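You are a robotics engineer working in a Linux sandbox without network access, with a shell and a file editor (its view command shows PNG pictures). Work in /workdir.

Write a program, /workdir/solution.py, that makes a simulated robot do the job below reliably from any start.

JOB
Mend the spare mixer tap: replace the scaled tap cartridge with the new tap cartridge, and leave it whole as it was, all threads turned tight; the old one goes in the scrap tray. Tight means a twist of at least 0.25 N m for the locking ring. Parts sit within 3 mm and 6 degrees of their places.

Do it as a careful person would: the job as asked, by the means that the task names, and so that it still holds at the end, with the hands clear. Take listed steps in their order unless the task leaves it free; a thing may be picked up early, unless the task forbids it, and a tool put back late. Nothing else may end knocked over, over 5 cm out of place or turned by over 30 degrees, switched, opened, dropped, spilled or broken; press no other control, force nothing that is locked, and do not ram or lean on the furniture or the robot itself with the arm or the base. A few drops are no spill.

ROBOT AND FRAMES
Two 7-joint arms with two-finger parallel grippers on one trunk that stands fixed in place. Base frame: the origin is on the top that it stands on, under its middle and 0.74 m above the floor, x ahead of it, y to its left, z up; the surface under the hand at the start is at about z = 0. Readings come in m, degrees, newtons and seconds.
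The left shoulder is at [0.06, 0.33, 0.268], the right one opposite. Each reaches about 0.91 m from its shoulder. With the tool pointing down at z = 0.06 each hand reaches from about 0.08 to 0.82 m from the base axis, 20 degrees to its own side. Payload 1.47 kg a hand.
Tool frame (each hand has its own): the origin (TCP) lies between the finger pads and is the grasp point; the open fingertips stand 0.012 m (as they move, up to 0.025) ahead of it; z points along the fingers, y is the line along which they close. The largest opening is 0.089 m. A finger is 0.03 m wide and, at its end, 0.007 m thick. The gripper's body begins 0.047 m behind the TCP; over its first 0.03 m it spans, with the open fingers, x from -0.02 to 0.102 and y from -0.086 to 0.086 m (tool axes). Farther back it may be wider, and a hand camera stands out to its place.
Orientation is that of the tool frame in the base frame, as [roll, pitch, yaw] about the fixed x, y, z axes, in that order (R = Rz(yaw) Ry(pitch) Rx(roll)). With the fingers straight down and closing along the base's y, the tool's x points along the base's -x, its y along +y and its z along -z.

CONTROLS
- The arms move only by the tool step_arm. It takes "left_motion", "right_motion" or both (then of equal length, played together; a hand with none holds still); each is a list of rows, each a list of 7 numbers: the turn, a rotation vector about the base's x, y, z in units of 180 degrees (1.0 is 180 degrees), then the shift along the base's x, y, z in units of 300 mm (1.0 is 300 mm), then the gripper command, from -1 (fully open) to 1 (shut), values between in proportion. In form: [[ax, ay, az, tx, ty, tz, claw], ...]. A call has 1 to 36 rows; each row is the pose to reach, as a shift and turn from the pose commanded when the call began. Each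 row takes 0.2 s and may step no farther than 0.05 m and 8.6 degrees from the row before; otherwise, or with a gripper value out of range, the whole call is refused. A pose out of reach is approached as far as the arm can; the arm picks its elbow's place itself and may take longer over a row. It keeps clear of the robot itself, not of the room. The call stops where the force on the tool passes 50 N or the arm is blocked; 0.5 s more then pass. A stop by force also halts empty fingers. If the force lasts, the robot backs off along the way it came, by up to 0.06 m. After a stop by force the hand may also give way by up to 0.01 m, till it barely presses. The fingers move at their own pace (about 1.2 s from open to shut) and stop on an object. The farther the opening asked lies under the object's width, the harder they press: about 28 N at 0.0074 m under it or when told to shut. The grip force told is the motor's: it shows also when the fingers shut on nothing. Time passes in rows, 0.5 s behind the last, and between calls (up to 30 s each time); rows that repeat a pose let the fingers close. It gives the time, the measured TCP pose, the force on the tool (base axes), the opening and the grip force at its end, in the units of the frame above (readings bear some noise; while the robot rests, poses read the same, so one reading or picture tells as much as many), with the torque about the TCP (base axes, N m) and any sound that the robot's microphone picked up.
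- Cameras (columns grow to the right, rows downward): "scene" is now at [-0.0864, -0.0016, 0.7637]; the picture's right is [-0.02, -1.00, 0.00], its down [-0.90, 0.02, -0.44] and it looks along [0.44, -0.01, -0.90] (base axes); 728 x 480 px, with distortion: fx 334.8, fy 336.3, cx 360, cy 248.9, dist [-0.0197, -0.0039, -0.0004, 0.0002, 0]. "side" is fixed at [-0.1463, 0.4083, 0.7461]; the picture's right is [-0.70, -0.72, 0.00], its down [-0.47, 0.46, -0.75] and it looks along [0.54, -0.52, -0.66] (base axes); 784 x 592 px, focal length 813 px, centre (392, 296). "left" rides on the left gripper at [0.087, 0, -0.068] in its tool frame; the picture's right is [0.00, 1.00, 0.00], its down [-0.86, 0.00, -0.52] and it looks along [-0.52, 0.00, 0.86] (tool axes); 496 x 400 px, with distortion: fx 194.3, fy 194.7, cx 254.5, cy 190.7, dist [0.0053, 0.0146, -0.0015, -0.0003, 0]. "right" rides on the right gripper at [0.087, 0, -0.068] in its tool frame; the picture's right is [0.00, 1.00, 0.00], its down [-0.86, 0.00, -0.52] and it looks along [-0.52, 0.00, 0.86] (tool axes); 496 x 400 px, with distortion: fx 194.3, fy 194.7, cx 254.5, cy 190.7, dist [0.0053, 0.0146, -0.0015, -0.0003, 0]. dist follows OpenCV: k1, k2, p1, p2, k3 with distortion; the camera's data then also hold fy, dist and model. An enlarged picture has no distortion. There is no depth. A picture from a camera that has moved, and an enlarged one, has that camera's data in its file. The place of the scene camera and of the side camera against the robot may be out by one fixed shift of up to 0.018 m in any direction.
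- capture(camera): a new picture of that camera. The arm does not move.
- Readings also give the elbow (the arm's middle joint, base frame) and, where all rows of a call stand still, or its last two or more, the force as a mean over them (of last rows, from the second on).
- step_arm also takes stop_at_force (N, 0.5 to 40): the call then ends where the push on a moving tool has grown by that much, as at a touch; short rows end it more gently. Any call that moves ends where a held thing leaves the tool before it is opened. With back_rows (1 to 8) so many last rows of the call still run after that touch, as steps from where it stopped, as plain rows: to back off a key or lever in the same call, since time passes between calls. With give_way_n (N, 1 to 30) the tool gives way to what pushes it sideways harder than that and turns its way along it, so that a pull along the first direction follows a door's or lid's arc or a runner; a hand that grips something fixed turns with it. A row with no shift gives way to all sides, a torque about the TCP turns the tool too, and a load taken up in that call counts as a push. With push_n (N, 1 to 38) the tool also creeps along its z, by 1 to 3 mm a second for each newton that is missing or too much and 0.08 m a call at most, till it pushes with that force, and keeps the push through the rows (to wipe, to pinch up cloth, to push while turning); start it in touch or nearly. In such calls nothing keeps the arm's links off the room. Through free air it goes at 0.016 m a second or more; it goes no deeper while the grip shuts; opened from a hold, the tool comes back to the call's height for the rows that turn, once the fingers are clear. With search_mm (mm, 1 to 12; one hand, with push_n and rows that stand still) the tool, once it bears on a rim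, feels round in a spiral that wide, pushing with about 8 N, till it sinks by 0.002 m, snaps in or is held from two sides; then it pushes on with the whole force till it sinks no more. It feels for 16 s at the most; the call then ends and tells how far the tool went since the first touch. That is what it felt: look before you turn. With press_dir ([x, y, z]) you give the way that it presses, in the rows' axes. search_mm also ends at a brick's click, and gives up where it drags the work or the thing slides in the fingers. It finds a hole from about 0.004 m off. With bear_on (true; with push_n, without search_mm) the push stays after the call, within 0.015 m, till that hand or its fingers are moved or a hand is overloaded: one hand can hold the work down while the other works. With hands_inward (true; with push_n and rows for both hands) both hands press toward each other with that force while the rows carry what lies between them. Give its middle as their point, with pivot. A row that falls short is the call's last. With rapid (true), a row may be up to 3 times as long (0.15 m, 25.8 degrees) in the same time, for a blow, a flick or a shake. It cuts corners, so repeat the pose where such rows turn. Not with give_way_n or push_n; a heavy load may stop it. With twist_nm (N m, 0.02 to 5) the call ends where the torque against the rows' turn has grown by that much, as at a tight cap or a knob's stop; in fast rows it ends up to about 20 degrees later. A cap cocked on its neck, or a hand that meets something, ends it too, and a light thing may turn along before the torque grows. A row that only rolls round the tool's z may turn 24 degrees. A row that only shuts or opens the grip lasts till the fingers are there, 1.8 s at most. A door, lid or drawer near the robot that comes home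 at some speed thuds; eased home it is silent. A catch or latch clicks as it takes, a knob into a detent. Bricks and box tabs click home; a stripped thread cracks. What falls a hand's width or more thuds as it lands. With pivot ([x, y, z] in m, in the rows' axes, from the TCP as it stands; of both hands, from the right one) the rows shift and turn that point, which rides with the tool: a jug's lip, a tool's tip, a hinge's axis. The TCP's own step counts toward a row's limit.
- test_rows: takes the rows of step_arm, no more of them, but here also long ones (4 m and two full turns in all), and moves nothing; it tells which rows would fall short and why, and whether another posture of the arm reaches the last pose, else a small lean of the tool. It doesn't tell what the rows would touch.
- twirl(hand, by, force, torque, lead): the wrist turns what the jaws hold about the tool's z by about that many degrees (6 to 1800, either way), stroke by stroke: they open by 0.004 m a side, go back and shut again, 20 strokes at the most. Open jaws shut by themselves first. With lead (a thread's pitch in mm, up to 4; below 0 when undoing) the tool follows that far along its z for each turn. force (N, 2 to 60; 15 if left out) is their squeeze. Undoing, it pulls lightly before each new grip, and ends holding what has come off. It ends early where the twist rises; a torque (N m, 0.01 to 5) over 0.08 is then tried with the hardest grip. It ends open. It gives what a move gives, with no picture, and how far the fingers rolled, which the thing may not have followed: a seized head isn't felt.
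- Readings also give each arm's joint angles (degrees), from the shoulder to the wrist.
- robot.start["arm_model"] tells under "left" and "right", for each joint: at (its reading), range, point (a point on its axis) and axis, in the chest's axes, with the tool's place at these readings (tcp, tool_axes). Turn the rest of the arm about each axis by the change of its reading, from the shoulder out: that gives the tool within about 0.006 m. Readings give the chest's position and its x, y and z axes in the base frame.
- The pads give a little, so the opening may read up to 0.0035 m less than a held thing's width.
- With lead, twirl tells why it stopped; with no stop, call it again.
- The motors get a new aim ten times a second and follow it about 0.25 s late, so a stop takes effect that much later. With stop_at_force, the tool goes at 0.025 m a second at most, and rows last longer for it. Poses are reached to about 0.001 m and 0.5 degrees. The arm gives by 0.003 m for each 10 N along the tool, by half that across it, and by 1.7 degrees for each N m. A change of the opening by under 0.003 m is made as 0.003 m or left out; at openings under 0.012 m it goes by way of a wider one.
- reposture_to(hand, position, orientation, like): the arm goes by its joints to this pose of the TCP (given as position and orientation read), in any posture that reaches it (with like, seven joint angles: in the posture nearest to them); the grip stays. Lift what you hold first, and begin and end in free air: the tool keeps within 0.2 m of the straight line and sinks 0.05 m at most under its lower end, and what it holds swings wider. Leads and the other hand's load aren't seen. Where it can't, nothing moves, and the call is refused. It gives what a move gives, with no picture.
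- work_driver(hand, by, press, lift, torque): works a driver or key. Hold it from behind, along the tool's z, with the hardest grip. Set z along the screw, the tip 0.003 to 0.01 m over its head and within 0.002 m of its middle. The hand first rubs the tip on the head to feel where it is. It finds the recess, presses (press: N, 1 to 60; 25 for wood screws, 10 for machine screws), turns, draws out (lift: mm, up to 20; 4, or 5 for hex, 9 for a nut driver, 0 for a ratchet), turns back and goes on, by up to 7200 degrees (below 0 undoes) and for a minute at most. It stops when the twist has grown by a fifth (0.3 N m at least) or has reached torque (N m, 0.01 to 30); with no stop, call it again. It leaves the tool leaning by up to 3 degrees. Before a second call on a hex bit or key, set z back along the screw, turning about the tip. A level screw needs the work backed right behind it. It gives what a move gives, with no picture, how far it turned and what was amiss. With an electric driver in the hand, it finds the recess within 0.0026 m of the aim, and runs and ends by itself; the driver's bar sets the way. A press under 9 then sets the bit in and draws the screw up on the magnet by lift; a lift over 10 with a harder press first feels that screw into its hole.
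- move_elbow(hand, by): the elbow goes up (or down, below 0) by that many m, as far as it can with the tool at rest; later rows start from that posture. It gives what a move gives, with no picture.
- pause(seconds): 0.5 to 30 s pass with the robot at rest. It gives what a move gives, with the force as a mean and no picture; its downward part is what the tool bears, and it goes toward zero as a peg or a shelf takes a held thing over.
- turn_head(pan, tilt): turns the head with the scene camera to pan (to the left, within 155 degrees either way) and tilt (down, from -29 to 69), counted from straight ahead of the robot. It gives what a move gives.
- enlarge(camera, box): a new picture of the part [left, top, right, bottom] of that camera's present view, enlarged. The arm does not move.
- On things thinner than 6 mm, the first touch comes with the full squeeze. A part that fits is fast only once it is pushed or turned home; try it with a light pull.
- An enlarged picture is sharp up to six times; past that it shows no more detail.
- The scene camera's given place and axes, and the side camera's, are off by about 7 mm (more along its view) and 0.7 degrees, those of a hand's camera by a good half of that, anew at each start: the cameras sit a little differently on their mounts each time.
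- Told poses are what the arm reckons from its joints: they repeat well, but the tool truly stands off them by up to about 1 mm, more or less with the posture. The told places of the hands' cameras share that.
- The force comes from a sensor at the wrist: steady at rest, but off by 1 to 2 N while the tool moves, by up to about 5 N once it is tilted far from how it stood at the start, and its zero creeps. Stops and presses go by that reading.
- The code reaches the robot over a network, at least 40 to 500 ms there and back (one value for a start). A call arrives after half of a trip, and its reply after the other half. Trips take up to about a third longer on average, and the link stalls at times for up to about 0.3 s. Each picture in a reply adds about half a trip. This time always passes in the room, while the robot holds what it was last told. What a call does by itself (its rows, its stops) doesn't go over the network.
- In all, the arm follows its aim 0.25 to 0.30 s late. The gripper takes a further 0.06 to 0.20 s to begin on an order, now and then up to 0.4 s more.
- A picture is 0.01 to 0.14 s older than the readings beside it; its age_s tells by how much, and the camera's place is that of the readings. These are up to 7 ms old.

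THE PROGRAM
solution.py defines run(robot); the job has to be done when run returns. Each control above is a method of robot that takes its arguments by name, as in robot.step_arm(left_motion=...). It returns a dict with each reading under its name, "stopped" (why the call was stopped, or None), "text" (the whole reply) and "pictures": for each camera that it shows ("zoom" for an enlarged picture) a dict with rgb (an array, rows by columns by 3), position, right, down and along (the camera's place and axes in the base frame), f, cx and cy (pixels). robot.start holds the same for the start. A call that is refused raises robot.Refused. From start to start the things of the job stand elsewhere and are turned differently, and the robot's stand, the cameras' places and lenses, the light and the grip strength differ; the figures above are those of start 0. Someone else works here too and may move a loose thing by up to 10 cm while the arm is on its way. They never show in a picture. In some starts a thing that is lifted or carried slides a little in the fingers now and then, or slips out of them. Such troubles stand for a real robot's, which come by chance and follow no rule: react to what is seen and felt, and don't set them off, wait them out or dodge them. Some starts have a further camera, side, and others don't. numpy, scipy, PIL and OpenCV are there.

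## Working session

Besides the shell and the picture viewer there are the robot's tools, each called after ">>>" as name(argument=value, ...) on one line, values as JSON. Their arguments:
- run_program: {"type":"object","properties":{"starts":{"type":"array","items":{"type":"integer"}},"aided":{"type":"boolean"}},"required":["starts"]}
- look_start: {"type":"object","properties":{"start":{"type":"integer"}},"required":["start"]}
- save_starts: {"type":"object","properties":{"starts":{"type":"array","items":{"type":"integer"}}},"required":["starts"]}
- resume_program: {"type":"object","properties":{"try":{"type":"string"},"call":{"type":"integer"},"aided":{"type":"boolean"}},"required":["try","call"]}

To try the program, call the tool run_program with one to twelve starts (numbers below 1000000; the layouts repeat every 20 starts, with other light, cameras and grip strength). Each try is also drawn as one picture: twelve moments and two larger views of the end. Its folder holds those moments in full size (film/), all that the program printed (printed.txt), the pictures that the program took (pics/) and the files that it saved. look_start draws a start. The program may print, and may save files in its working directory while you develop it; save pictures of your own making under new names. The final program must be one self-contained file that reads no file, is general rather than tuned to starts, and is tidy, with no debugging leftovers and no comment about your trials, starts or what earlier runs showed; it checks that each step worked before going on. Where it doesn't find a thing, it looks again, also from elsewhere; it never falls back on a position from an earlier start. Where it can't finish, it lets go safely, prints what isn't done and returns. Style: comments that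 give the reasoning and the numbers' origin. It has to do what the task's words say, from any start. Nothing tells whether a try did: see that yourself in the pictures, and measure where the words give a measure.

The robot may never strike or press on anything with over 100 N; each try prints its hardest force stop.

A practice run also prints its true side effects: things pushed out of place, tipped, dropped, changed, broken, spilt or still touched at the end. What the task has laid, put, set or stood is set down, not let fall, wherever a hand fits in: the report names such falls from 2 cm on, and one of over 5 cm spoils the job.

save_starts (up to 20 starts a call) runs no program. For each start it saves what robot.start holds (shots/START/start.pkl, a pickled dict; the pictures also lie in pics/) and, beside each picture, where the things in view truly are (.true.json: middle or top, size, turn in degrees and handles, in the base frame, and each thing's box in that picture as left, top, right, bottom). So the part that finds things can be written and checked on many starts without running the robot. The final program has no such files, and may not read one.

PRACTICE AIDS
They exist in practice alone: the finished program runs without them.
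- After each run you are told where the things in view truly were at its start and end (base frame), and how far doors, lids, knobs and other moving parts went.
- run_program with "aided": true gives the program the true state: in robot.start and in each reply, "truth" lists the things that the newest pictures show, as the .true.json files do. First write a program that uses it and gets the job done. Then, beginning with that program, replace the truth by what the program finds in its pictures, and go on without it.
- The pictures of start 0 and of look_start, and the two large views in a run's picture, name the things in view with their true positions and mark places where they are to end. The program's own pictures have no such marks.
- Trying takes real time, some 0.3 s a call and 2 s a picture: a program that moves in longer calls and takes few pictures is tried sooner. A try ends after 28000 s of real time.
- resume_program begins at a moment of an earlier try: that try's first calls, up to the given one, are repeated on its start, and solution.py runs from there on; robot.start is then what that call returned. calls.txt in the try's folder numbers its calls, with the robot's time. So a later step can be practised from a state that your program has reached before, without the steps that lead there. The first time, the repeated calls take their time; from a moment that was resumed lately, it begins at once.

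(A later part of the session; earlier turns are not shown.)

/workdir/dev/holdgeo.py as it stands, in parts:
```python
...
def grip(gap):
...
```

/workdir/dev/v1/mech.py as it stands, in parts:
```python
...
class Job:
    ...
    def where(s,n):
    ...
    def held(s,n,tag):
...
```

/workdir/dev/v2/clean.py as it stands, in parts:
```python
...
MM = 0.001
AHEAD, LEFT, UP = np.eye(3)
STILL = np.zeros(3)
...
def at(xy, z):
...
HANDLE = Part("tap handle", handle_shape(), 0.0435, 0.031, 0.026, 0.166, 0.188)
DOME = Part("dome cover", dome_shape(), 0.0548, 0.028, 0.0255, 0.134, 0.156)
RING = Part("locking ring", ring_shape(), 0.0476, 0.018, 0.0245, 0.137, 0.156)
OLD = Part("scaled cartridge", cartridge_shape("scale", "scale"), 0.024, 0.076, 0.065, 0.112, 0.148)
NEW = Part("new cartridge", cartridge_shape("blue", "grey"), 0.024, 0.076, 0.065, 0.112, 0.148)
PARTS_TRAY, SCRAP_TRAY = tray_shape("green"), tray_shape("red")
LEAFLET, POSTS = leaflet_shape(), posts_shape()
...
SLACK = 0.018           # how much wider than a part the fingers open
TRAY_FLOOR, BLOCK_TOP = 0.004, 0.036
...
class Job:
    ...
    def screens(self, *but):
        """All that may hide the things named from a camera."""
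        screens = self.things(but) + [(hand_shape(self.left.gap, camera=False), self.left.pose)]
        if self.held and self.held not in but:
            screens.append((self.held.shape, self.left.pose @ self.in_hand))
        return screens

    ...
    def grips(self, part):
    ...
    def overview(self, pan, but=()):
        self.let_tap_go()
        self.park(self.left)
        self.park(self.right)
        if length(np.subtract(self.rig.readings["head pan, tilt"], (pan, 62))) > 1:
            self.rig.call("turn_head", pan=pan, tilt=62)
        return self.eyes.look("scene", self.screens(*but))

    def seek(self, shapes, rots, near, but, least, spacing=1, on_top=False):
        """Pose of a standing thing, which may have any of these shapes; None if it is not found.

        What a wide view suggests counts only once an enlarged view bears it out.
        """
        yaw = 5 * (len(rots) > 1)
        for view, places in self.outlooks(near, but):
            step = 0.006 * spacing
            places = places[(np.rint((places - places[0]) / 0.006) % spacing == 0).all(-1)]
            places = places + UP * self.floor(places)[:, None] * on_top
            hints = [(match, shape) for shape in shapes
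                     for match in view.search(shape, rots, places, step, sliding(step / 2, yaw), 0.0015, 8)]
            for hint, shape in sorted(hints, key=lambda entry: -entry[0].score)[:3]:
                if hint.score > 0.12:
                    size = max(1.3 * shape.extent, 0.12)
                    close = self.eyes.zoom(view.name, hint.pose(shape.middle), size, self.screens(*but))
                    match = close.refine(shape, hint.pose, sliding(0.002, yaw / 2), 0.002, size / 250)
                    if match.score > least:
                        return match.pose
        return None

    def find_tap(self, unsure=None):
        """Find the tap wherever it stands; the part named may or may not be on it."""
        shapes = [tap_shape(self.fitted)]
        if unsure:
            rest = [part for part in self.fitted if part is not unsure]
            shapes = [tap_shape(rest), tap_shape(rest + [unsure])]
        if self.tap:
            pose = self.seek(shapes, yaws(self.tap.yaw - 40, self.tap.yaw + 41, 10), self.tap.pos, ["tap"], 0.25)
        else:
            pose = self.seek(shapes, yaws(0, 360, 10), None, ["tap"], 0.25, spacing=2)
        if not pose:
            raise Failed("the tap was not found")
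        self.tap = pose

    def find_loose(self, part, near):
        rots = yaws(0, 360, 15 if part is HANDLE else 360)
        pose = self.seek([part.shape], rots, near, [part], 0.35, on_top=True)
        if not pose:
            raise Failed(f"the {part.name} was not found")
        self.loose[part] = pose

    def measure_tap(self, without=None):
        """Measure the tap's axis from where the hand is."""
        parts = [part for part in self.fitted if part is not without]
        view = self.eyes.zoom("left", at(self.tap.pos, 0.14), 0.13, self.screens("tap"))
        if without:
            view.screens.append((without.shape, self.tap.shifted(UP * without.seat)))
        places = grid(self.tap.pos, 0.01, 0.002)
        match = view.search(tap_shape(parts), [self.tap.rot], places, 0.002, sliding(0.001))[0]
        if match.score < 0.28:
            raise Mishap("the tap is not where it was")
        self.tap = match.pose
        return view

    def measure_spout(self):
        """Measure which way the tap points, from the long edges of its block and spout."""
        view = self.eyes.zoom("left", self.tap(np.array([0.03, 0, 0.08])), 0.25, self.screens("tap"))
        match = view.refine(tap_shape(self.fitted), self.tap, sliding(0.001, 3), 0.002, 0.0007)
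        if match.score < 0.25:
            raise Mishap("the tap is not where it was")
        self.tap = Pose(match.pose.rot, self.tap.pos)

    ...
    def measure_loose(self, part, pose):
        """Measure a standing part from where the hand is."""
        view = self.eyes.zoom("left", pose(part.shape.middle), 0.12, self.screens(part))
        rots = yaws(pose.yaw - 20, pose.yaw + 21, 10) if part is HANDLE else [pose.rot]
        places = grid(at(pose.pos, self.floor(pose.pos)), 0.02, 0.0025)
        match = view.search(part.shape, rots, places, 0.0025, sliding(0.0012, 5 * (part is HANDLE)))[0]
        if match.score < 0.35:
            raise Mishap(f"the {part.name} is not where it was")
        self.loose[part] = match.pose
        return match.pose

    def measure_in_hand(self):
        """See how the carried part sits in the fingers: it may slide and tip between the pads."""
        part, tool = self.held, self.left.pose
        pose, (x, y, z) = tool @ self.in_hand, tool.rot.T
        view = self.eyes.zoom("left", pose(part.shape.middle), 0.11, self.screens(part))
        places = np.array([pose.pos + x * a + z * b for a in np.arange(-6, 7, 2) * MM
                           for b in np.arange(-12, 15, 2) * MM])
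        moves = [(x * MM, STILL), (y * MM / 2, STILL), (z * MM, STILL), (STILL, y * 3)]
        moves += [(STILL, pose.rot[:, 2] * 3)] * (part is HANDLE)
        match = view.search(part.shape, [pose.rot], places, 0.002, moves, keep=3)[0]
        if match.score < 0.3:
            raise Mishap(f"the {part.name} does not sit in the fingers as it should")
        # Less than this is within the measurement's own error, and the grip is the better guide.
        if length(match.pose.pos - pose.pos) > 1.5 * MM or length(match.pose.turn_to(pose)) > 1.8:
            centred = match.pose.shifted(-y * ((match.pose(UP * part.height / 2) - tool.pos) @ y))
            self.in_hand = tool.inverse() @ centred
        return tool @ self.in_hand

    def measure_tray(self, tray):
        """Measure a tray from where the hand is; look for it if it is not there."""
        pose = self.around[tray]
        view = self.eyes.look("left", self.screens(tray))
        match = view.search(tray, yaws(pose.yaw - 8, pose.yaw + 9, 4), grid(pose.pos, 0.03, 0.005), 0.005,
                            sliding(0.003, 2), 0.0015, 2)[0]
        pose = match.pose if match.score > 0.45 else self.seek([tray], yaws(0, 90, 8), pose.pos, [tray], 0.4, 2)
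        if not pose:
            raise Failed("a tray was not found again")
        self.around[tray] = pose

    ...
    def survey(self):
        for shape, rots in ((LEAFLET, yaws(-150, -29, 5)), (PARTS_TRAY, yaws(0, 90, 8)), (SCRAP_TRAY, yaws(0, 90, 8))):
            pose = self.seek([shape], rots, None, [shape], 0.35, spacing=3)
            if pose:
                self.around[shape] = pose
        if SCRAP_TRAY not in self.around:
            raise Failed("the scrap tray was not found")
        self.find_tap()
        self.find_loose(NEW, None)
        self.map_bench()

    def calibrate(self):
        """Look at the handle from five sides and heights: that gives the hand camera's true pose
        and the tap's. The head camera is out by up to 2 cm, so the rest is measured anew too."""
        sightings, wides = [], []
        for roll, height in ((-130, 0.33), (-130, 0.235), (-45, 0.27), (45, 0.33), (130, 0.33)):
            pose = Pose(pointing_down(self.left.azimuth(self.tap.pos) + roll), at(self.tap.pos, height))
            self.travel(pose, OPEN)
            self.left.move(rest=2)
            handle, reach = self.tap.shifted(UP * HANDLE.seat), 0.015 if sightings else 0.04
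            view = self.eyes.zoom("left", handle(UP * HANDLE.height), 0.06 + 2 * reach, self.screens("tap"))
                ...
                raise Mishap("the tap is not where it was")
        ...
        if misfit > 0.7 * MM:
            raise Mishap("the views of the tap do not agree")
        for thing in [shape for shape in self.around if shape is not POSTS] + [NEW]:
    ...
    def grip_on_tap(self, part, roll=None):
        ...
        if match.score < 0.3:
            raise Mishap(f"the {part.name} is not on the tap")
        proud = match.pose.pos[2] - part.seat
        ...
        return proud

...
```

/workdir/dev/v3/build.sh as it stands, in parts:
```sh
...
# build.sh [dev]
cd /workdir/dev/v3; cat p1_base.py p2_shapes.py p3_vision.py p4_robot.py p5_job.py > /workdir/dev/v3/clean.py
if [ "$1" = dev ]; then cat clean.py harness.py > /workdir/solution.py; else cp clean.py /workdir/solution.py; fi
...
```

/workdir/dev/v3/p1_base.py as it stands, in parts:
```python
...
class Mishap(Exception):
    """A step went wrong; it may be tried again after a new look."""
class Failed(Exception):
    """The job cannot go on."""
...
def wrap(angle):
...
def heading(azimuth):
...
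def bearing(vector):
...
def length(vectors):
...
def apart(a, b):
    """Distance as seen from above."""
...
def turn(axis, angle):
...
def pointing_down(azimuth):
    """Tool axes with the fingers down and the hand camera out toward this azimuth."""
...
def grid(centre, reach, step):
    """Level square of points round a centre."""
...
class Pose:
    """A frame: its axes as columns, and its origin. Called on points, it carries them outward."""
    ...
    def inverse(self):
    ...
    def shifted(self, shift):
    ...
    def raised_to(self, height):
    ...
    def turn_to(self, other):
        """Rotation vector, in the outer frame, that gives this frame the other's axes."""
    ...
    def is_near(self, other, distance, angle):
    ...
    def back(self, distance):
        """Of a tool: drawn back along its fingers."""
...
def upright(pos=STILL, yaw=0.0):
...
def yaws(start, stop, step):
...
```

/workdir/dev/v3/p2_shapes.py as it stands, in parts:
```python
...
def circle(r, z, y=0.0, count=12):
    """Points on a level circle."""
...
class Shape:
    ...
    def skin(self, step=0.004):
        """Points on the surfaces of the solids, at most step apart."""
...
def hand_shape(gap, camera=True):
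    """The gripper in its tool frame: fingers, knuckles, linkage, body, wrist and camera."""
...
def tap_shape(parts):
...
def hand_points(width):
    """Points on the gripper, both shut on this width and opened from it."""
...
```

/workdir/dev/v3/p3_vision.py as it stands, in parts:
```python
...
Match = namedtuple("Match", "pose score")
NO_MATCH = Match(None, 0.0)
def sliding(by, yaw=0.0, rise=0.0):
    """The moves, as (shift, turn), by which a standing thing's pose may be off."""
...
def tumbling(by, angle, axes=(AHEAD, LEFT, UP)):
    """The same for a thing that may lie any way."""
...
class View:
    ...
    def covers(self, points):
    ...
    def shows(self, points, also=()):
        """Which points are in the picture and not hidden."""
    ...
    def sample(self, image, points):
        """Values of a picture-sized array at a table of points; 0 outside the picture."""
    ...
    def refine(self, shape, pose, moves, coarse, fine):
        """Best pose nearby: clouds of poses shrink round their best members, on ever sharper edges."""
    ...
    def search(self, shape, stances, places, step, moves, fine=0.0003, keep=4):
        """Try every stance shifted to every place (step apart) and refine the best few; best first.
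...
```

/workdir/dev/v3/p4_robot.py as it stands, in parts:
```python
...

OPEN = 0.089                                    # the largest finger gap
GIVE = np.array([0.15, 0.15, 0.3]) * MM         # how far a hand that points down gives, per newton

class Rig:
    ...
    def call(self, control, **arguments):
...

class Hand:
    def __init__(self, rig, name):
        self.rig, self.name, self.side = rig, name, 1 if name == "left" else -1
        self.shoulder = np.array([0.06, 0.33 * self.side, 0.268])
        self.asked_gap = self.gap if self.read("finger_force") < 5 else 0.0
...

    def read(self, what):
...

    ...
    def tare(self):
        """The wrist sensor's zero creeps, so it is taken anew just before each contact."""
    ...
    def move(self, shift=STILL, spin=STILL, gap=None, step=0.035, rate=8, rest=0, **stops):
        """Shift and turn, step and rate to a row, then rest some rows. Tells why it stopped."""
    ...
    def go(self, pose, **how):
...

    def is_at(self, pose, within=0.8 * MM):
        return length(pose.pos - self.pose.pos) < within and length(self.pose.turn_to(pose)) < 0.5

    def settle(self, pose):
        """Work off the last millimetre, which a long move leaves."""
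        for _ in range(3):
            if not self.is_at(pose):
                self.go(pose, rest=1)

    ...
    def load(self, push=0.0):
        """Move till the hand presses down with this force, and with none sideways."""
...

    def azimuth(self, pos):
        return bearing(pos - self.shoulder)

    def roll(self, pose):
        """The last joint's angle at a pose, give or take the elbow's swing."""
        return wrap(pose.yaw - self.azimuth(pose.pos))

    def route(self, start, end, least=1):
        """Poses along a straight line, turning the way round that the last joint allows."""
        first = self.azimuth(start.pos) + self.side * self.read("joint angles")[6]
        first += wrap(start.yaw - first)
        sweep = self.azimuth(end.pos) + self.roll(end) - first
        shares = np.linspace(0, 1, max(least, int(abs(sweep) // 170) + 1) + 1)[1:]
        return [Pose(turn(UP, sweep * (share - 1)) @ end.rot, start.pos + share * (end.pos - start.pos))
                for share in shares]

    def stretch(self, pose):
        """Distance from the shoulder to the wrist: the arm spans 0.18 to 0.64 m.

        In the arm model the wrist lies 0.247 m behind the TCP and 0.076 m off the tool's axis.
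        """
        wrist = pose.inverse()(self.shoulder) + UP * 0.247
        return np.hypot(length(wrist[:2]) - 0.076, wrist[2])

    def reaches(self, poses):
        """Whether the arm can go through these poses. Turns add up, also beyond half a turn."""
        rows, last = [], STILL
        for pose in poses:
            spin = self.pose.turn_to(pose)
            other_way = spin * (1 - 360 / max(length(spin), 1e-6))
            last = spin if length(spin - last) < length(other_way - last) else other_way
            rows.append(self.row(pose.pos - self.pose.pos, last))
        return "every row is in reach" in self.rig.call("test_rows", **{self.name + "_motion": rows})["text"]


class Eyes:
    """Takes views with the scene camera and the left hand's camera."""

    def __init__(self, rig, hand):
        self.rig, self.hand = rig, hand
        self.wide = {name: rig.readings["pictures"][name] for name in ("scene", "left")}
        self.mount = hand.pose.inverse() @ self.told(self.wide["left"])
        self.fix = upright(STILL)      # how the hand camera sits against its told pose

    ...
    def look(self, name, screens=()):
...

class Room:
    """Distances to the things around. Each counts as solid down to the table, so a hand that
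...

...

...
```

```bash
cd /workdir/dev/v3
python3 - <<'EOF'
s=open('p4_robot.py').read()
def sub(a,b):
    global s
    assert s.count(a)==1,a; s=s.replace(a,b)
s='\n'+s
sub("OPEN = 0.089                                    # the largest finger gap\n","")
sub("GIVE = np.array([0.15, 0.15, 0.3]) * MM         # how","GIVE = np.array([0.15, 0.15, 0.3]) * MM     # how")
sub('''class Hand:
    def __init__''','''class Hand:
    """One arm's readings, plain moves and reach."""

    def __init__''')
sub('''    def is_at(self, pose, within=0.8 * MM):
        return length(pose.pos - self.pose.pos) < within and length(self.pose.turn_to(pose)) < 0.5

''','')
sub("            if not self.is_at(pose):","            if not self.pose.is_near(pose, 0.8 * MM, 0.5):")
a=s.index('    def azimuth(');b=s.index('    def reaches(')
s=s[:a]+'''    def azimuth(self, pos):
        return bearing(pos - self.shoulder)

    def wrist(self, pose):
        """In the arm model the wrist lies 0.247 m behind the TCP and 0.076 m off the tool's axis."""
        return pose(0.076 * heading(bearing(pose.inverse()(self.shoulder))) - 0.247 * UP)

    def forearm(self, pose):
        """Points under the forearm. It is 0.351 m long, the upper arm 0.298 m, and the elbow is up."""
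        wrist = self.wrist(pose)
        span = length(wrist - self.shoulder)
        along = (span ** 2 + 0.298 ** 2 - 0.351 ** 2) / (2 * span)
        elbow = self.shoulder + (wrist - self.shoulder) * along / span + UP * np.sqrt(max(0.298 ** 2 - along ** 2, 0))
        girth = np.vstack([circle(50, 0), circle(35, -35), (0, 0, -50)]) * MM
        return (np.linspace(wrist, elbow, 10)[:, None] + girth).reshape(-1, 3)

    def roll(self, pose):
        """The last joint's angle at a pose, give or take the elbow's swing."""
        return wrap(pose.plumb_yaw - self.azimuth(self.wrist(pose)))

    def strain(self, pose):
        """How ill a pose suits the arm, which spans 0.18 to 0.64 m from shoulder to wrist.

        A tool that leans outward comes in line with the forearm, where the wrist spins wildly.
        """
        roll, span = abs(self.roll(pose)), length(self.wrist(pose) - self.shoulder)
        if roll > 155 or not 0.18 < span < 0.64:
            return np.inf
        outward = pose.rot[:, 2] @ heading(self.azimuth(self.wrist(pose)))
        return 0.0003 * roll + 3 * max(0, 0.24 - span, span - 0.59) + max(0, outward - 0.3)

    def route(self, start, end, least=1):
        """Poses along a straight line, turning the way round that the last joint allows.

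        They are near enough together for a plain turn to lead from each to the next.
        """
        first = self.azimuth(self.wrist(start)) + self.side * self.read("joint angles")[6]
        first += wrap(start.plumb_yaw - first)
        sweep = self.azimuth(self.wrist(end)) + self.roll(end) - first
        piece = 170 if max(length(start.lean), length(end.lean)) < 10 else 60
        shares = np.linspace(0, 1, max(least, int(abs(sweep) // piece) + 1) + 1)[1:]
        return [Pose(turn(start.lean + share * (end.lean - start.lean), 1) @ pointing_down(first + share * sweep),
                     start.pos + share * (end.pos - start.pos)) for share in shares]

'''+s[b:]
sub("self.fix = upright(STILL)      #","self.fix = upright()      #")
a=s.index('class Room:')
s=s[:a].rstrip()+'\n'
open('p4_robot.py','w').write(s)
EOF
cat > p5_scene.py <<'EOF'


# --------------------------------------------------------------------- scene

TRAVEL = 0.25           # TCP height at which a held part clears the tap
STAND_OFF = 0.065       # a part is looked at from this far behind its grip


class Scene:
    """What is known to be where."""

    def __init__(self):
        self.tap = None                             # pose of the tap
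        self.fitted = [OLD, RING, DOME, HANDLE]     # the parts that sit square on it, from the bottom up
        self.loose = {}                             # part -> pose, of those that stand or lie about
        self.around = {POSTS: upright()}            # shape -> pose, of trays and leaflet
        self.arms = []

    def things(self, *but):
        """(shape, pose) of all things, hands and carried parts but those named."""
        things = [(shape, pose) for shape, pose in self.around.items() if shape not in but]
        things += [(part.shape, pose) for part, pose in self.loose.items() if part not in but]
        if self.tap and "tap" not in but:
            things.append((tap_shape([part for part in self.fitted if part not in but]), self.tap))
        for arm in self.arms:
            if arm not in but:
                things.append((hand_shape(arm.gap), arm.pose))
                if arm.held and arm.held not in but:
                    things.append((arm.held.shape, arm.held_pose))
        return things

    def floor(self, places):
        """Height of what a thing would stand on at these places."""
        heights = np.zeros(np.shape(places)[:-1])
        for tray in (PARTS_TRAY, SCRAP_TRAY):
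            if tray in self.around:
                inside = np.abs(self.around[tray].inverse()(places)[..., :2]).max(-1) < 0.1
                heights = np.where(inside, TRAY_FLOOR, heights)
        if self.tap:
            local = self.tap.inverse()(places)
            inside = (np.abs(local[..., 0] - 0.03) < 0.09) & (np.abs(local[..., 1]) < 0.06)
            heights = np.where(inside, BLOCK_TOP, heights)
        return heights

    def grounded(self, places):
        return places + UP * (self.floor(places) - places[..., 2])[..., None]

    def lies_on_tap(self, part):
        """Whether a loose part has come to rest on top of the tap."""
        return part in self.loose and self.loose[part](part.shape.middle)[2] > 0.11

    def in_scrap(self, part):
        middle = self.around[SCRAP_TRAY].inverse()(self.loose[part](part.shape.middle))
        return np.abs(middle[:2]).max() < 0.085 and middle[2] < 0.05


class Room:
    """How near points come to some things. Each thing counts as solid down to the table, so a
    hand that is clear at some pose is clear all the way up from there."""

    CELL, CORNER, COUNT = 0.0025, np.array([-0.2, -0.7]), np.array([440, 600])
    SPREADS = np.arange(12) * CELL

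    def __init__(self, things):
        tops = np.full(self.COUNT, -1, np.float32)
        for shape, pose in things:
            points = pose(shape.skin())
            np.maximum.at(tops, self.cells(points), points[:, 2])
        # The map of heights, with the things grown sideways by one cell after another.
        self.tops = np.array([cv2.dilate(tops, cv2.getStructuringElement(cv2.MORPH_ELLIPSE, (2 * k + 3,) * 2))
                              for k in range(len(self.SPREADS))])

    def cells(self, points):
        return tuple(np.clip(np.rint((points[:, :2] - self.CORNER) / self.CELL).astype(int), 0, self.COUNT - 1).T)

    def clearance(self, points):
        """Heights are known better than places, so they are given 2 mm."""
        x, y = self.cells(points)
        near = points[:, 2] - self.tops[-1, x, y] < 0.03
        above = points[near, 2] - self.tops[:, x[near], y[near]] + 0.002
        return np.maximum(above, self.SPREADS[:, None]).min(initial=0.03)


class Arm(Hand):
    """A hand that minds the things around it and the part that it carries."""

    def __init__(self, rig, name, scene):
        super().__init__(rig, name)
        self.scene = scene
        self.grip = None        # the grip last taken
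        self.in_hand = None     # the gripped part's pose in the tool frame
        self.held = None        # the part, while it is carried
        scene.arms.append(self)

    @property
    def held_pose(self):
        return self.pose @ self.in_hand

    @property
    def gripping(self):
        """The pads give, so the gap may read up to 3.5 mm under the part's width."""
        return self.asked_gap == 0 and abs(self.gap - self.grip.width) < 0.004

    def check_hold(self):
        if self.held and not self.gripping:
            raise Mishap(f"the {self.held.name} left the fingers")

    def points(self, pose, width):
        """Points on the forearm, the hand and what it carries, were the tool at this pose."""
        points = [self.forearm(pose), pose(hand_points(width))]
        return np.vstack(points + [(pose @ self.in_hand)(self.held.shape.skin(0.01))] if self.held else points)

    def steer(self, pose, **how):
        """Move where the hand should meet nothing."""
        stopped = self.go(pose, **how)
        self.check_hold()
        if stopped:
            raise Mishap(f"the {self.name} hand met something on its way")
        if length(self.pose.pos - pose.pos) > 0.01:
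            raise Mishap(f"the {self.name} arm fell short")

    def rise(self, height=TRAVEL):
        if self.pose.pos[2] < height - 0.005:
            self.steer(self.pose.raised_to(height), step=0.015 if self.held else 0.03)

    def cross(self, poses, gap=None):
        """Go straight up, then across to above the first pose, at the lowest height that clears all.

        Nothing moves unless the arm can go on from there through the poses; tells whether it can.
        """
        room, width = Room(self.scene.things(self)), max(self.gap, gap or 0)
        for height in np.arange(TRAVEL, 0.38, 0.04):
            start, end = self.pose.raised_to(height), poses[0].raised_to(height)
            if min(room.clearance(self.points(way, width)) for way in self.route(start, end, 30)) > 0.014:
                break
        if not self.reaches([start, *self.route(start, end, 6), *poses]):
            return False
        self.rise(height)
        for way in self.route(start, end):
            self.steer(way, gap=gap)
        return True

    def travel(self, pose, gap=None):
        if not self.cross([pose], gap):
            raise Mishap(f"the {self.name} arm cannot go where it should")
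        if not self.pose.is_near(pose, 0.002, 0.5):
            self.steer(pose, step=0.025)

    def choose(self, grips, room, back=0.0):
        """Take the cheapest of these grips that is clear and in reach, and go above the pose that
        lies so far back from it. None if there is none.

        Clearance takes long to reckon, so it is added to a grip's cost only once that is the lowest.
        """
        queue = [(grip.cost + self.strain(grip.pose), False, index) for index, grip in enumerate(grips)]
        queue, refused = sorted(entry for entry in queue if entry[0] < np.inf), []
        while queue and len(refused) < 12:
            cost, reckoned, index = heapq.heappop(queue)
            pose, width = grips[index][:2]
            if any(pose.is_near(other, 0.03, 25) for other in refused):
                continue
            if not reckoned:
                clear = min(room.clearance(self.points(pose.back(share * STAND_OFF), width)) for share in (0, 0.4, 1))
                if clear > 0.0035:
                    heapq.heappush(queue, (cost + 20 * max(0, 0.025 - clear), True, index))
            elif self.cross([pose.back(back), pose], None if self.held else min(width + SLACK, OPEN)):
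                return grips[index]
            else:
                refused.append(pose)
        return None

    def hover(self, point, height, roll=0):
        """Bring the hand over a point, or near that; tells whether the arm could."""
        azimuth = self.azimuth(point)
        out = np.clip(apart(point, self.shoulder), 0.25, 0.62)
        pose = Pose(pointing_down(azimuth + roll), at(self.shoulder + heading(azimuth) * out, height))
        if self.held is HANDLE:     # its lever hides what lies straight below
            pose = pose.shifted(0.09 * pose.rot[:, 1] * np.sign(pose.rot[:, 1] @ (self.shoulder - pose.pos)))
        if not self.cross([pose]):
            return False
        if Room(self.scene.things(self)).clearance(self.points(pose, self.gap)) < 0.01:
            pose = self.pose
        self.steer(pose, step=0.025, rest=1)      # at rest, as a picture is a little older than its pose
        return True

    def park(self):
        """Out to the side, above the leaflet's top and out of the scene camera's way."""
        place = np.array([0.33, 0.45 * self.side, 0.36])
        pose = Pose(pointing_down(self.azimuth(place) - 110 * self.side), place)
        if not self.pose.is_near(pose, 0.01, 3):
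            start = self.pose.raised_to(0.33)
            for way in [start, *self.route(start, pose)]:
                self.steer(way)

    def close_on(self, part, pose, grip):
        """Come in round a part from the stand-off, feeling for anything in the way, and grip."""
        self.grip = grip
        self.settle(grip.pose.back(STAND_OFF))
        self.steer(grip.pose, step=0.005, stop_at_force=6)
        self.settle(grip.pose)
        self.tare()
        self.move(gap=0)
        if not self.gripping:
            raise Mishap(f"the fingers missed the {part.name}")
        self.in_hand = self.pose.inverse() @ pose

    def let_go(self):
        """Take the load off, open, and draw back along the fingers."""
        self.load(0)
        self.held = None
        self.move(gap=min(max(self.gap, self.grip.width) + SLACK, OPEN))
        self.steer(self.pose.back(STAND_OFF), step=0.02, rest=1)

    def get_clear(self):
        """After a mishap: keep a part that is still carried, let go of all else, and go up."""
        if self.held and (not self.gripping or self.held in self.scene.fitted):
            self.held = None
        self.move(-0.004 * self.pose.rot[:, 2] * (self.asked_gap > 0), rest=1)     # off what it may have met
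        if self.grip and not self.held and self.pose.is_near(self.grip.pose, STAND_OFF, 180):
            self.let_go()
        elif not self.held and self.asked_gap == 0:
            self.move(gap=min(max(self.gap, self.grip.width) + SLACK, OPEN))
        self.rise()
EOF
cat > p6_scout.py <<'EOF'


# ------------------------------------------------------------------- looking

class Scout:
    """Finds and measures things, and notes them in the scene."""

    def __init__(self, rig, scene, left, clear_view):
        self.rig, self.scene, self.left, self.clear_view = rig, scene, left, clear_view
        self.eyes = Eyes(rig, left)

    def screens(self, *but):
        """All that may hide the things named from a camera."""
        left = self.left
        screens = self.scene.things(left, *but) + [(hand_shape(left.gap, camera=False), left.pose)]
        return screens + [(left.held.shape, left.held_pose)] if left.held and left.held not in but else screens

    def zoom(self, point, size, *but):
        return self.eyes.zoom("left", point, size, self.screens(*but))

    # ---- finding

    def overview(self, pan, *but):
        self.clear_view()
        if length(np.subtract(self.rig.readings["head pan, tilt"], (pan, 62))) > 1:
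            self.rig.call("turn_head", pan=pan, tilt=62)
        return self.eyes.look("scene", self.screens(*but))

    def outlooks(self, thing, near, step):
        """Wide views with the places to try in them: from over the place where a thing was last
        known, then from the head, then from over the whole table."""
        for roll in () if near is None else (-100, 100, 0):
            if self.left.hover(near, 0.3, roll):
                yield self.eyes.look("left", self.screens(thing)), grid(at(near, 0), 0.17, step)
        table = grid(np.array([0.4, 0.05, 0]), 0.6, step)
        for pan in (0, 25, -25):
            yield self.overview(pan, thing), table[np.abs(table[:, 0] - 0.4) < 0.35]
        for y, roll in itertools.product((0.35, 0.1, -0.15), (-100, 100)):
            middle = np.array([0.35, y, 0])
            if self.left.hover(middle, 0.33, roll):
                yield self.eyes.look("left", self.screens(thing)), grid(middle, 0.27, step)

    def seek(self, thing, shapes, stances, near, least, step):
        """Pose of a standing thing, which may have any of these shapes; None if it is not found.

        What a wide view suggests counts only once an enlarged view bears it out.
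        """
        yaw = 5 * (len(stances) > 1)
        for view, places in self.outlooks(thing, near, step):
            places = self.scene.grounded(places) if thing is NEW else places
            hints = [(match, shape) for shape in shapes
                     for match in view.search(shape, stances, places, step, sliding(step / 2, yaw), 0.0015, 8)]
            for hint, shape in sorted(hints, key=lambda entry: -entry[0].score)[:3]:
                if hint.score > 0.12:
                    size = max(1.3 * shape.extent, 0.12)
                    close = self.eyes.zoom(view.name, hint.pose(shape.middle), size, self.screens(thing))
                    match = close.refine(shape, hint.pose, sliding(0.002, yaw / 2), 0.002, size / 250)
                    if match.score > least:
                        return match.pose
        return None

    def find_tap(self, unsure=None):
        """Find the tap wherever it stands; the part named may or may not be on it."""
        tap, rest = self.scene.tap, [part for part in self.scene.fitted if part is not unsure]
        shapes = [tap_shape(rest), tap_shape(rest + [unsure])] if unsure else [tap_shape(rest)]
        if tap:
            pose = self.seek("tap", shapes, yaws(tap.yaw - 40, tap.yaw + 41, 10), tap.pos, 0.25, 0.006)
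        else:
            pose = self.seek("tap", shapes, yaws(0, 360, 10), None, 0.25, 0.012)
        if not pose:
            raise Failed("the tap was not found")
        self.scene.tap = pose

    def examine(self, part, spot):
        """Match of a part that lies near a spot in any attitude, as it may lean on something."""
        view = self.zoom(spot, max(0.13, 1.5 * part.shape.extent), part)
        stances = part.stances(np.arange(0, 360, 22.5), (-20, 0, 20))
        match = view.search(part.shape, stances, self.scene.grounded(grid(spot, 0.024, 0.004)), 0.004,
                            tumbling(0.002, 8), keep=8)[0]
        if match.pose and match.pose.tilt < 6:      # simply standing, if that fits about as well
            standing = upright(self.scene.grounded(match.pose.pos), match.pose.yaw)
            standing = view.refine(part.shape, standing, sliding(0.002, 0 if part.is_round else 3), 0.002, 0.0003)
            if standing.score > 0.85 * match.score:
                return standing
        return match

    def examine_tap(self, part):
        """Match of a part on top of the tap, be it square or askew."""
        view, axis = self.measure_tap(without=part), self.scene.tap.pos
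        view.screens = self.screens(part)
        places = np.vstack([grid(at(axis, z), 0.012, 0.004) for z in np.arange(part.seat, part.entry + 0.03, 0.004)])
        stances = [upright(stance(part.shape.middle) * (0, 0, 1)) @ Pose(stance.rot, -stance.rot @ UP * part.height / 2)
                   for stance in part.stances((0, 15, 30, 45, -15, -30), (-20, 0, 20))]
        return view.search(part.shape, stances, places, 0.004, tumbling(0.002, 6), keep=8)[0]

    def find_part(self, part, near):
        """Find a part that has fallen or been moved, on the tap or anywhere about.

        A match counts at once if it is a sure one. A fair one counts when three views have shown
        nothing better.
        """
        scene, best = self.scene, NO_MATCH
        may_be_on_tap = part in scene.fitted or apart(near, scene.tap.pos) < 0.1
        scene.loose.pop(part, None)
        if may_be_on_tap:
            self.find_tap(unsure=part)
            scene.fitted = [other for other in scene.fitted if other is not part]
            self.left.hover(scene.tap.pos, TRAVEL, self.left.roll(self.left.pose))
            best = self.examine_tap(part)
        outlooks = self.outlooks(part, near, 0.006)
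        for count in itertools.count():
            if best.score > (0.55 if count < 3 else 0.36):
                break
            view, places = next(outlooks, (None, None))
            if not view:
                raise Failed(f"the {part.name} was not found")
            hints = view.search(part.shape, part.stances((0, 90, 180, 270)), scene.grounded(places), 0.006,
                                sliding(0.003, 5), 0.0015, 12)
            spots = []
            for hint in hints:
                spot = hint.pose(part.shape.middle) if hint.score > 0.12 else None
                if spot is not None and len(spots) < 4 and all(apart(spot, other) > 0.02 for other in spots):
                    spots.append(spot)
                    if best.score <= 0.55 and (view.name == "left" or self.left.hover(spot, 0.3)):
                        best = max(best, self.examine(part, spot), key=lambda match: match.score)
        # The parts' play on the tap is under a millimetre: what sits there at all sits square.
        if best.pose.tilt < 4 and apart(best.pose.pos, scene.tap.pos) < 0.002 and best.pose.pos[2] < part.entry:
            scene.fitted.append(part)
        else:
            scene.loose[part] = best.pose

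    # ---- measuring from where the hand is

    def measure_tap(self, without=None):
        """Measure the tap's axis. Gives the view."""
        tap = self.scene.tap
        view = self.zoom(at(tap.pos, 0.14), 0.13, "tap")
        if without:
            view.screens.append((without.shape, tap.shifted(UP * without.seat)))
        shape = tap_shape([part for part in self.scene.fitted if part is not without])
        match = view.search(shape, [Pose(tap.rot)], grid(tap.pos, 0.01, 0.002), 0.002, sliding(0.001))[0]
        if match.score < 0.28:
            raise Mishap("the tap is not where it was")
        self.scene.tap = match.pose
        return view

    def measure_spout(self):
        """Measure which way the tap points, from the long edges of its block and spout."""
        tap = self.scene.tap
        view = self.zoom(tap(np.array([0.03, 0, 0.08])), 0.25, "tap")
        match = view.refine(tap_shape(self.scene.fitted), tap, sliding(0.001, 3), 0.002, 0.0007)
        if match.score < 0.25:
            raise Mishap("the tap is not where it was")
        self.scene.tap = Pose(match.pose.rot, tap.pos)

    def measure_on_tap(self, part):
        """Pose of a part on the tap's axis, at whatever height it sits."""
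        view, tap = self.measure_tap(without=part), self.scene.tap
        view.screens = self.screens(part)
        places = tap.pos + UP * np.arange(part.seat - 0.002, part.entry + 0.003, 0.001)[:, None]
        moves, stances = [(UP * 0.001, STILL)], [Pose(tap.rot)]
        if not part.is_round:
            moves, stances = moves + [(STILL, UP * 5)], yaws(tap.yaw, tap.yaw + 360, 10)
        match = view.search(part.shape, stances, places, 0.002, moves)[0]
        if match.score < 0.3:
            raise Mishap(f"the {part.name} is not on the tap")
        return match.pose

    def measure_loose(self, part):
        """Measure a loose part, and give its pose."""
        pose = self.scene.loose[part]
        view = self.zoom(pose(part.shape.middle), 0.12, part)
        stances = [upright(yaw=yaw) @ Pose(pose.rot) for yaw in ((0,) if part.is_round else range(-20, 21, 10))]
        if pose.tilt == 0:
            moves = sliding(0.0012, 0 if part.is_round else 5)
        else:
            moves = tumbling(0.0012, 4, pose.rot.T[:2 if part.is_round else 3])
        match = view.search(part.shape, stances, grid(pose.pos, 0.02, 0.0025), 0.0025, moves)[0]
        if match.score < 0.35:
            raise Mishap(f"the {part.name} is not where it was")
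        self.scene.loose[part] = match.pose
        return match.pose

    def measure_in_hand(self):
        """See how the carried part sits in the left hand: it may slide and tip between the pads."""
        part, tool, pose = self.left.held, self.left.pose, self.left.held_pose
        (x, y, z), middle = tool.rot.T, UP * part.height / 2
        view = self.zoom(pose(part.shape.middle), 0.11, part)
        rots = [turn(y, tip) @ pose.rot for tip in (0, -10, 10, -20, 20)]
        places = np.array([pose(middle) + (x * a + z * b) * MM for a in range(-8, 9, 2) for b in range(-12, 15, 2)])
        moves = [(x * MM, STILL), (y * MM / 2, STILL), (z * MM, STILL), (STILL, y * 3)]
        moves += [(STILL, pose.rot[:, 2] * 3)] * (not part.is_round)
        match = view.search(part.shape, [Pose(rot, -rot @ middle) for rot in rots], places, 0.002, moves)[0]
        if match.score < 0.3:
            raise Mishap(f"the {part.name} does not sit in the fingers as it should")
        # Less than this is within the measurement's own error, and the grip is the better guide.
        if not match.pose.is_near(pose, 1.5 * MM, 1.8):
            centred = match.pose.shifted(y * ((pose(middle) - match.pose(middle)) @ y))
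            self.left.in_hand = tool.inverse() @ centred
        return self.left.held_pose

    def measure_tray(self, tray):
        """Measure a tray; look for it if it is not there."""
        pose, view = self.scene.around[tray], self.eyes.look("left", self.screens(tray))
        match = view.search(tray, yaws(pose.yaw - 8, pose.yaw + 9, 4), grid(pose.pos, 0.03, 0.005), 0.005,
                            sliding(0.003, 2), 0.0015, 2)[0]
        pose = match.pose if match.score > 0.45 else self.seek(tray, [tray], yaws(0, 90, 8), pose.pos, 0.4, 0.012)
        if not pose:
            raise Failed("a tray was not found again")
        self.scene.around[tray] = pose

    # ---- the first look round

    def survey(self):
        scene = self.scene
        for shape, stances in ((LEAFLET, yaws(-150, -29, 5)), (PARTS_TRAY, yaws(0, 90, 8)),
                               (SCRAP_TRAY, yaws(0, 90, 8))):
            pose = self.seek(shape, [shape], stances, None, 0.35, 0.018)
            if pose:
                scene.around[shape] = pose
        if SCRAP_TRAY not in scene.around:
            raise Failed("the scrap tray was not found")
        self.find_tap()
        pose = self.seek(NEW, [NEW.shape], [upright()], None, 0.35, 0.006)
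        if not pose:
            raise Failed("the new cartridge was not found")
        scene.loose[NEW] = pose

    def map_bench(self):
        """Places to stand things on, and how far each is from where the table's own colour ends."""
        scene, view = self.scene, self.overview(0)
        places = grid(np.array([0.35, 0.25, 0]), 0.5, 0.01).reshape(101, 101, 3)
        hues, floor = view.sample(view.hues(), places), scene.floor(places)
        bare = view.shows(places.reshape(-1, 3)).reshape(101, 101) & (floor == 0)
        wood = length(hues - np.median(hues[bare & (apart(places, scene.tap.pos) < 0.2)], axis=0)) < 0.13
        table = ndimage.binary_closing(wood | ~bare & view.covers(places), iterations=2)
        margins = ndimage.distance_transform_edt(table, 0.01)
        fit = (margins > 0.06) & (wood & bare | (floor == TRAY_FLOOR))
        return places[fit], margins[fit]

    def calibrate(self):
        """Look at the handle from five sides and heights: that gives the hand camera's true pose
        and the tap's. The head camera is out by up to 2 cm, so the rest is measured anew too."""
        scene, left, sightings, wides = self.scene, self.left, [], []
        for roll, height in ((-130, 0.33), (-130, 0.235), (-45, 0.27), (45, 0.33), (130, 0.33)):
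            left.travel(Pose(pointing_down(left.azimuth(scene.tap.pos) + roll), at(scene.tap.pos, height)), OPEN)
            left.move(rest=2)
            handle, reach = scene.tap.shifted(UP * HANDLE.seat), 0.015 if sightings else 0.04
            view = self.zoom(handle(UP * HANDLE.height), 0.06 + 2 * reach, "tap")
            match = view.search(HANDLE.shape, yaws(handle.yaw - 8, handle.yaw + 9, 8), grid(handle.pos, reach, 0.003),
                                0.003, sliding(0.0015, 4, 0.004), 0.0002)[0]
            if match.score < 0.4:
                raise Mishap("the tap is not where it was")
            if not sightings:
                scene.tap = upright(at(match.pose.pos, 0), match.pose.yaw)
            sightings.append((view, match.pose))
            if height > 0.3:
                wides.append((self.eyes.look("left"), left.pose))
        scene.tap, misfit = self.eyes.calibrate(sightings)
        if misfit > 0.7 * MM:
            raise Mishap("the views of the tap do not agree")
        for thing in [shape for shape in scene.around if shape is not POSTS] + [NEW]:
            poses, shape = (scene.loose, NEW.shape) if thing is NEW else (scene.around, thing)
            best = Match(poses[thing], 0.35)
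            for view, tool in wides:
                view.camera = tool @ self.eyes.mount @ self.eyes.fix
                view.screens = scene.things(left, thing) + [(hand_shape(OPEN, camera=False), tool)]
                match = view.search(shape, [Pose(best.pose.rot)], grid(poses[thing].pos, 0.03, 0.005), 0.005,
                                    sliding(0.003, 0 if thing is NEW else 2), 0.0015, 2)[0]
                best = max(best, match, key=lambda entry: entry.score)
            poses[thing] = best.pose
EOF
```

```text
(no output)
```

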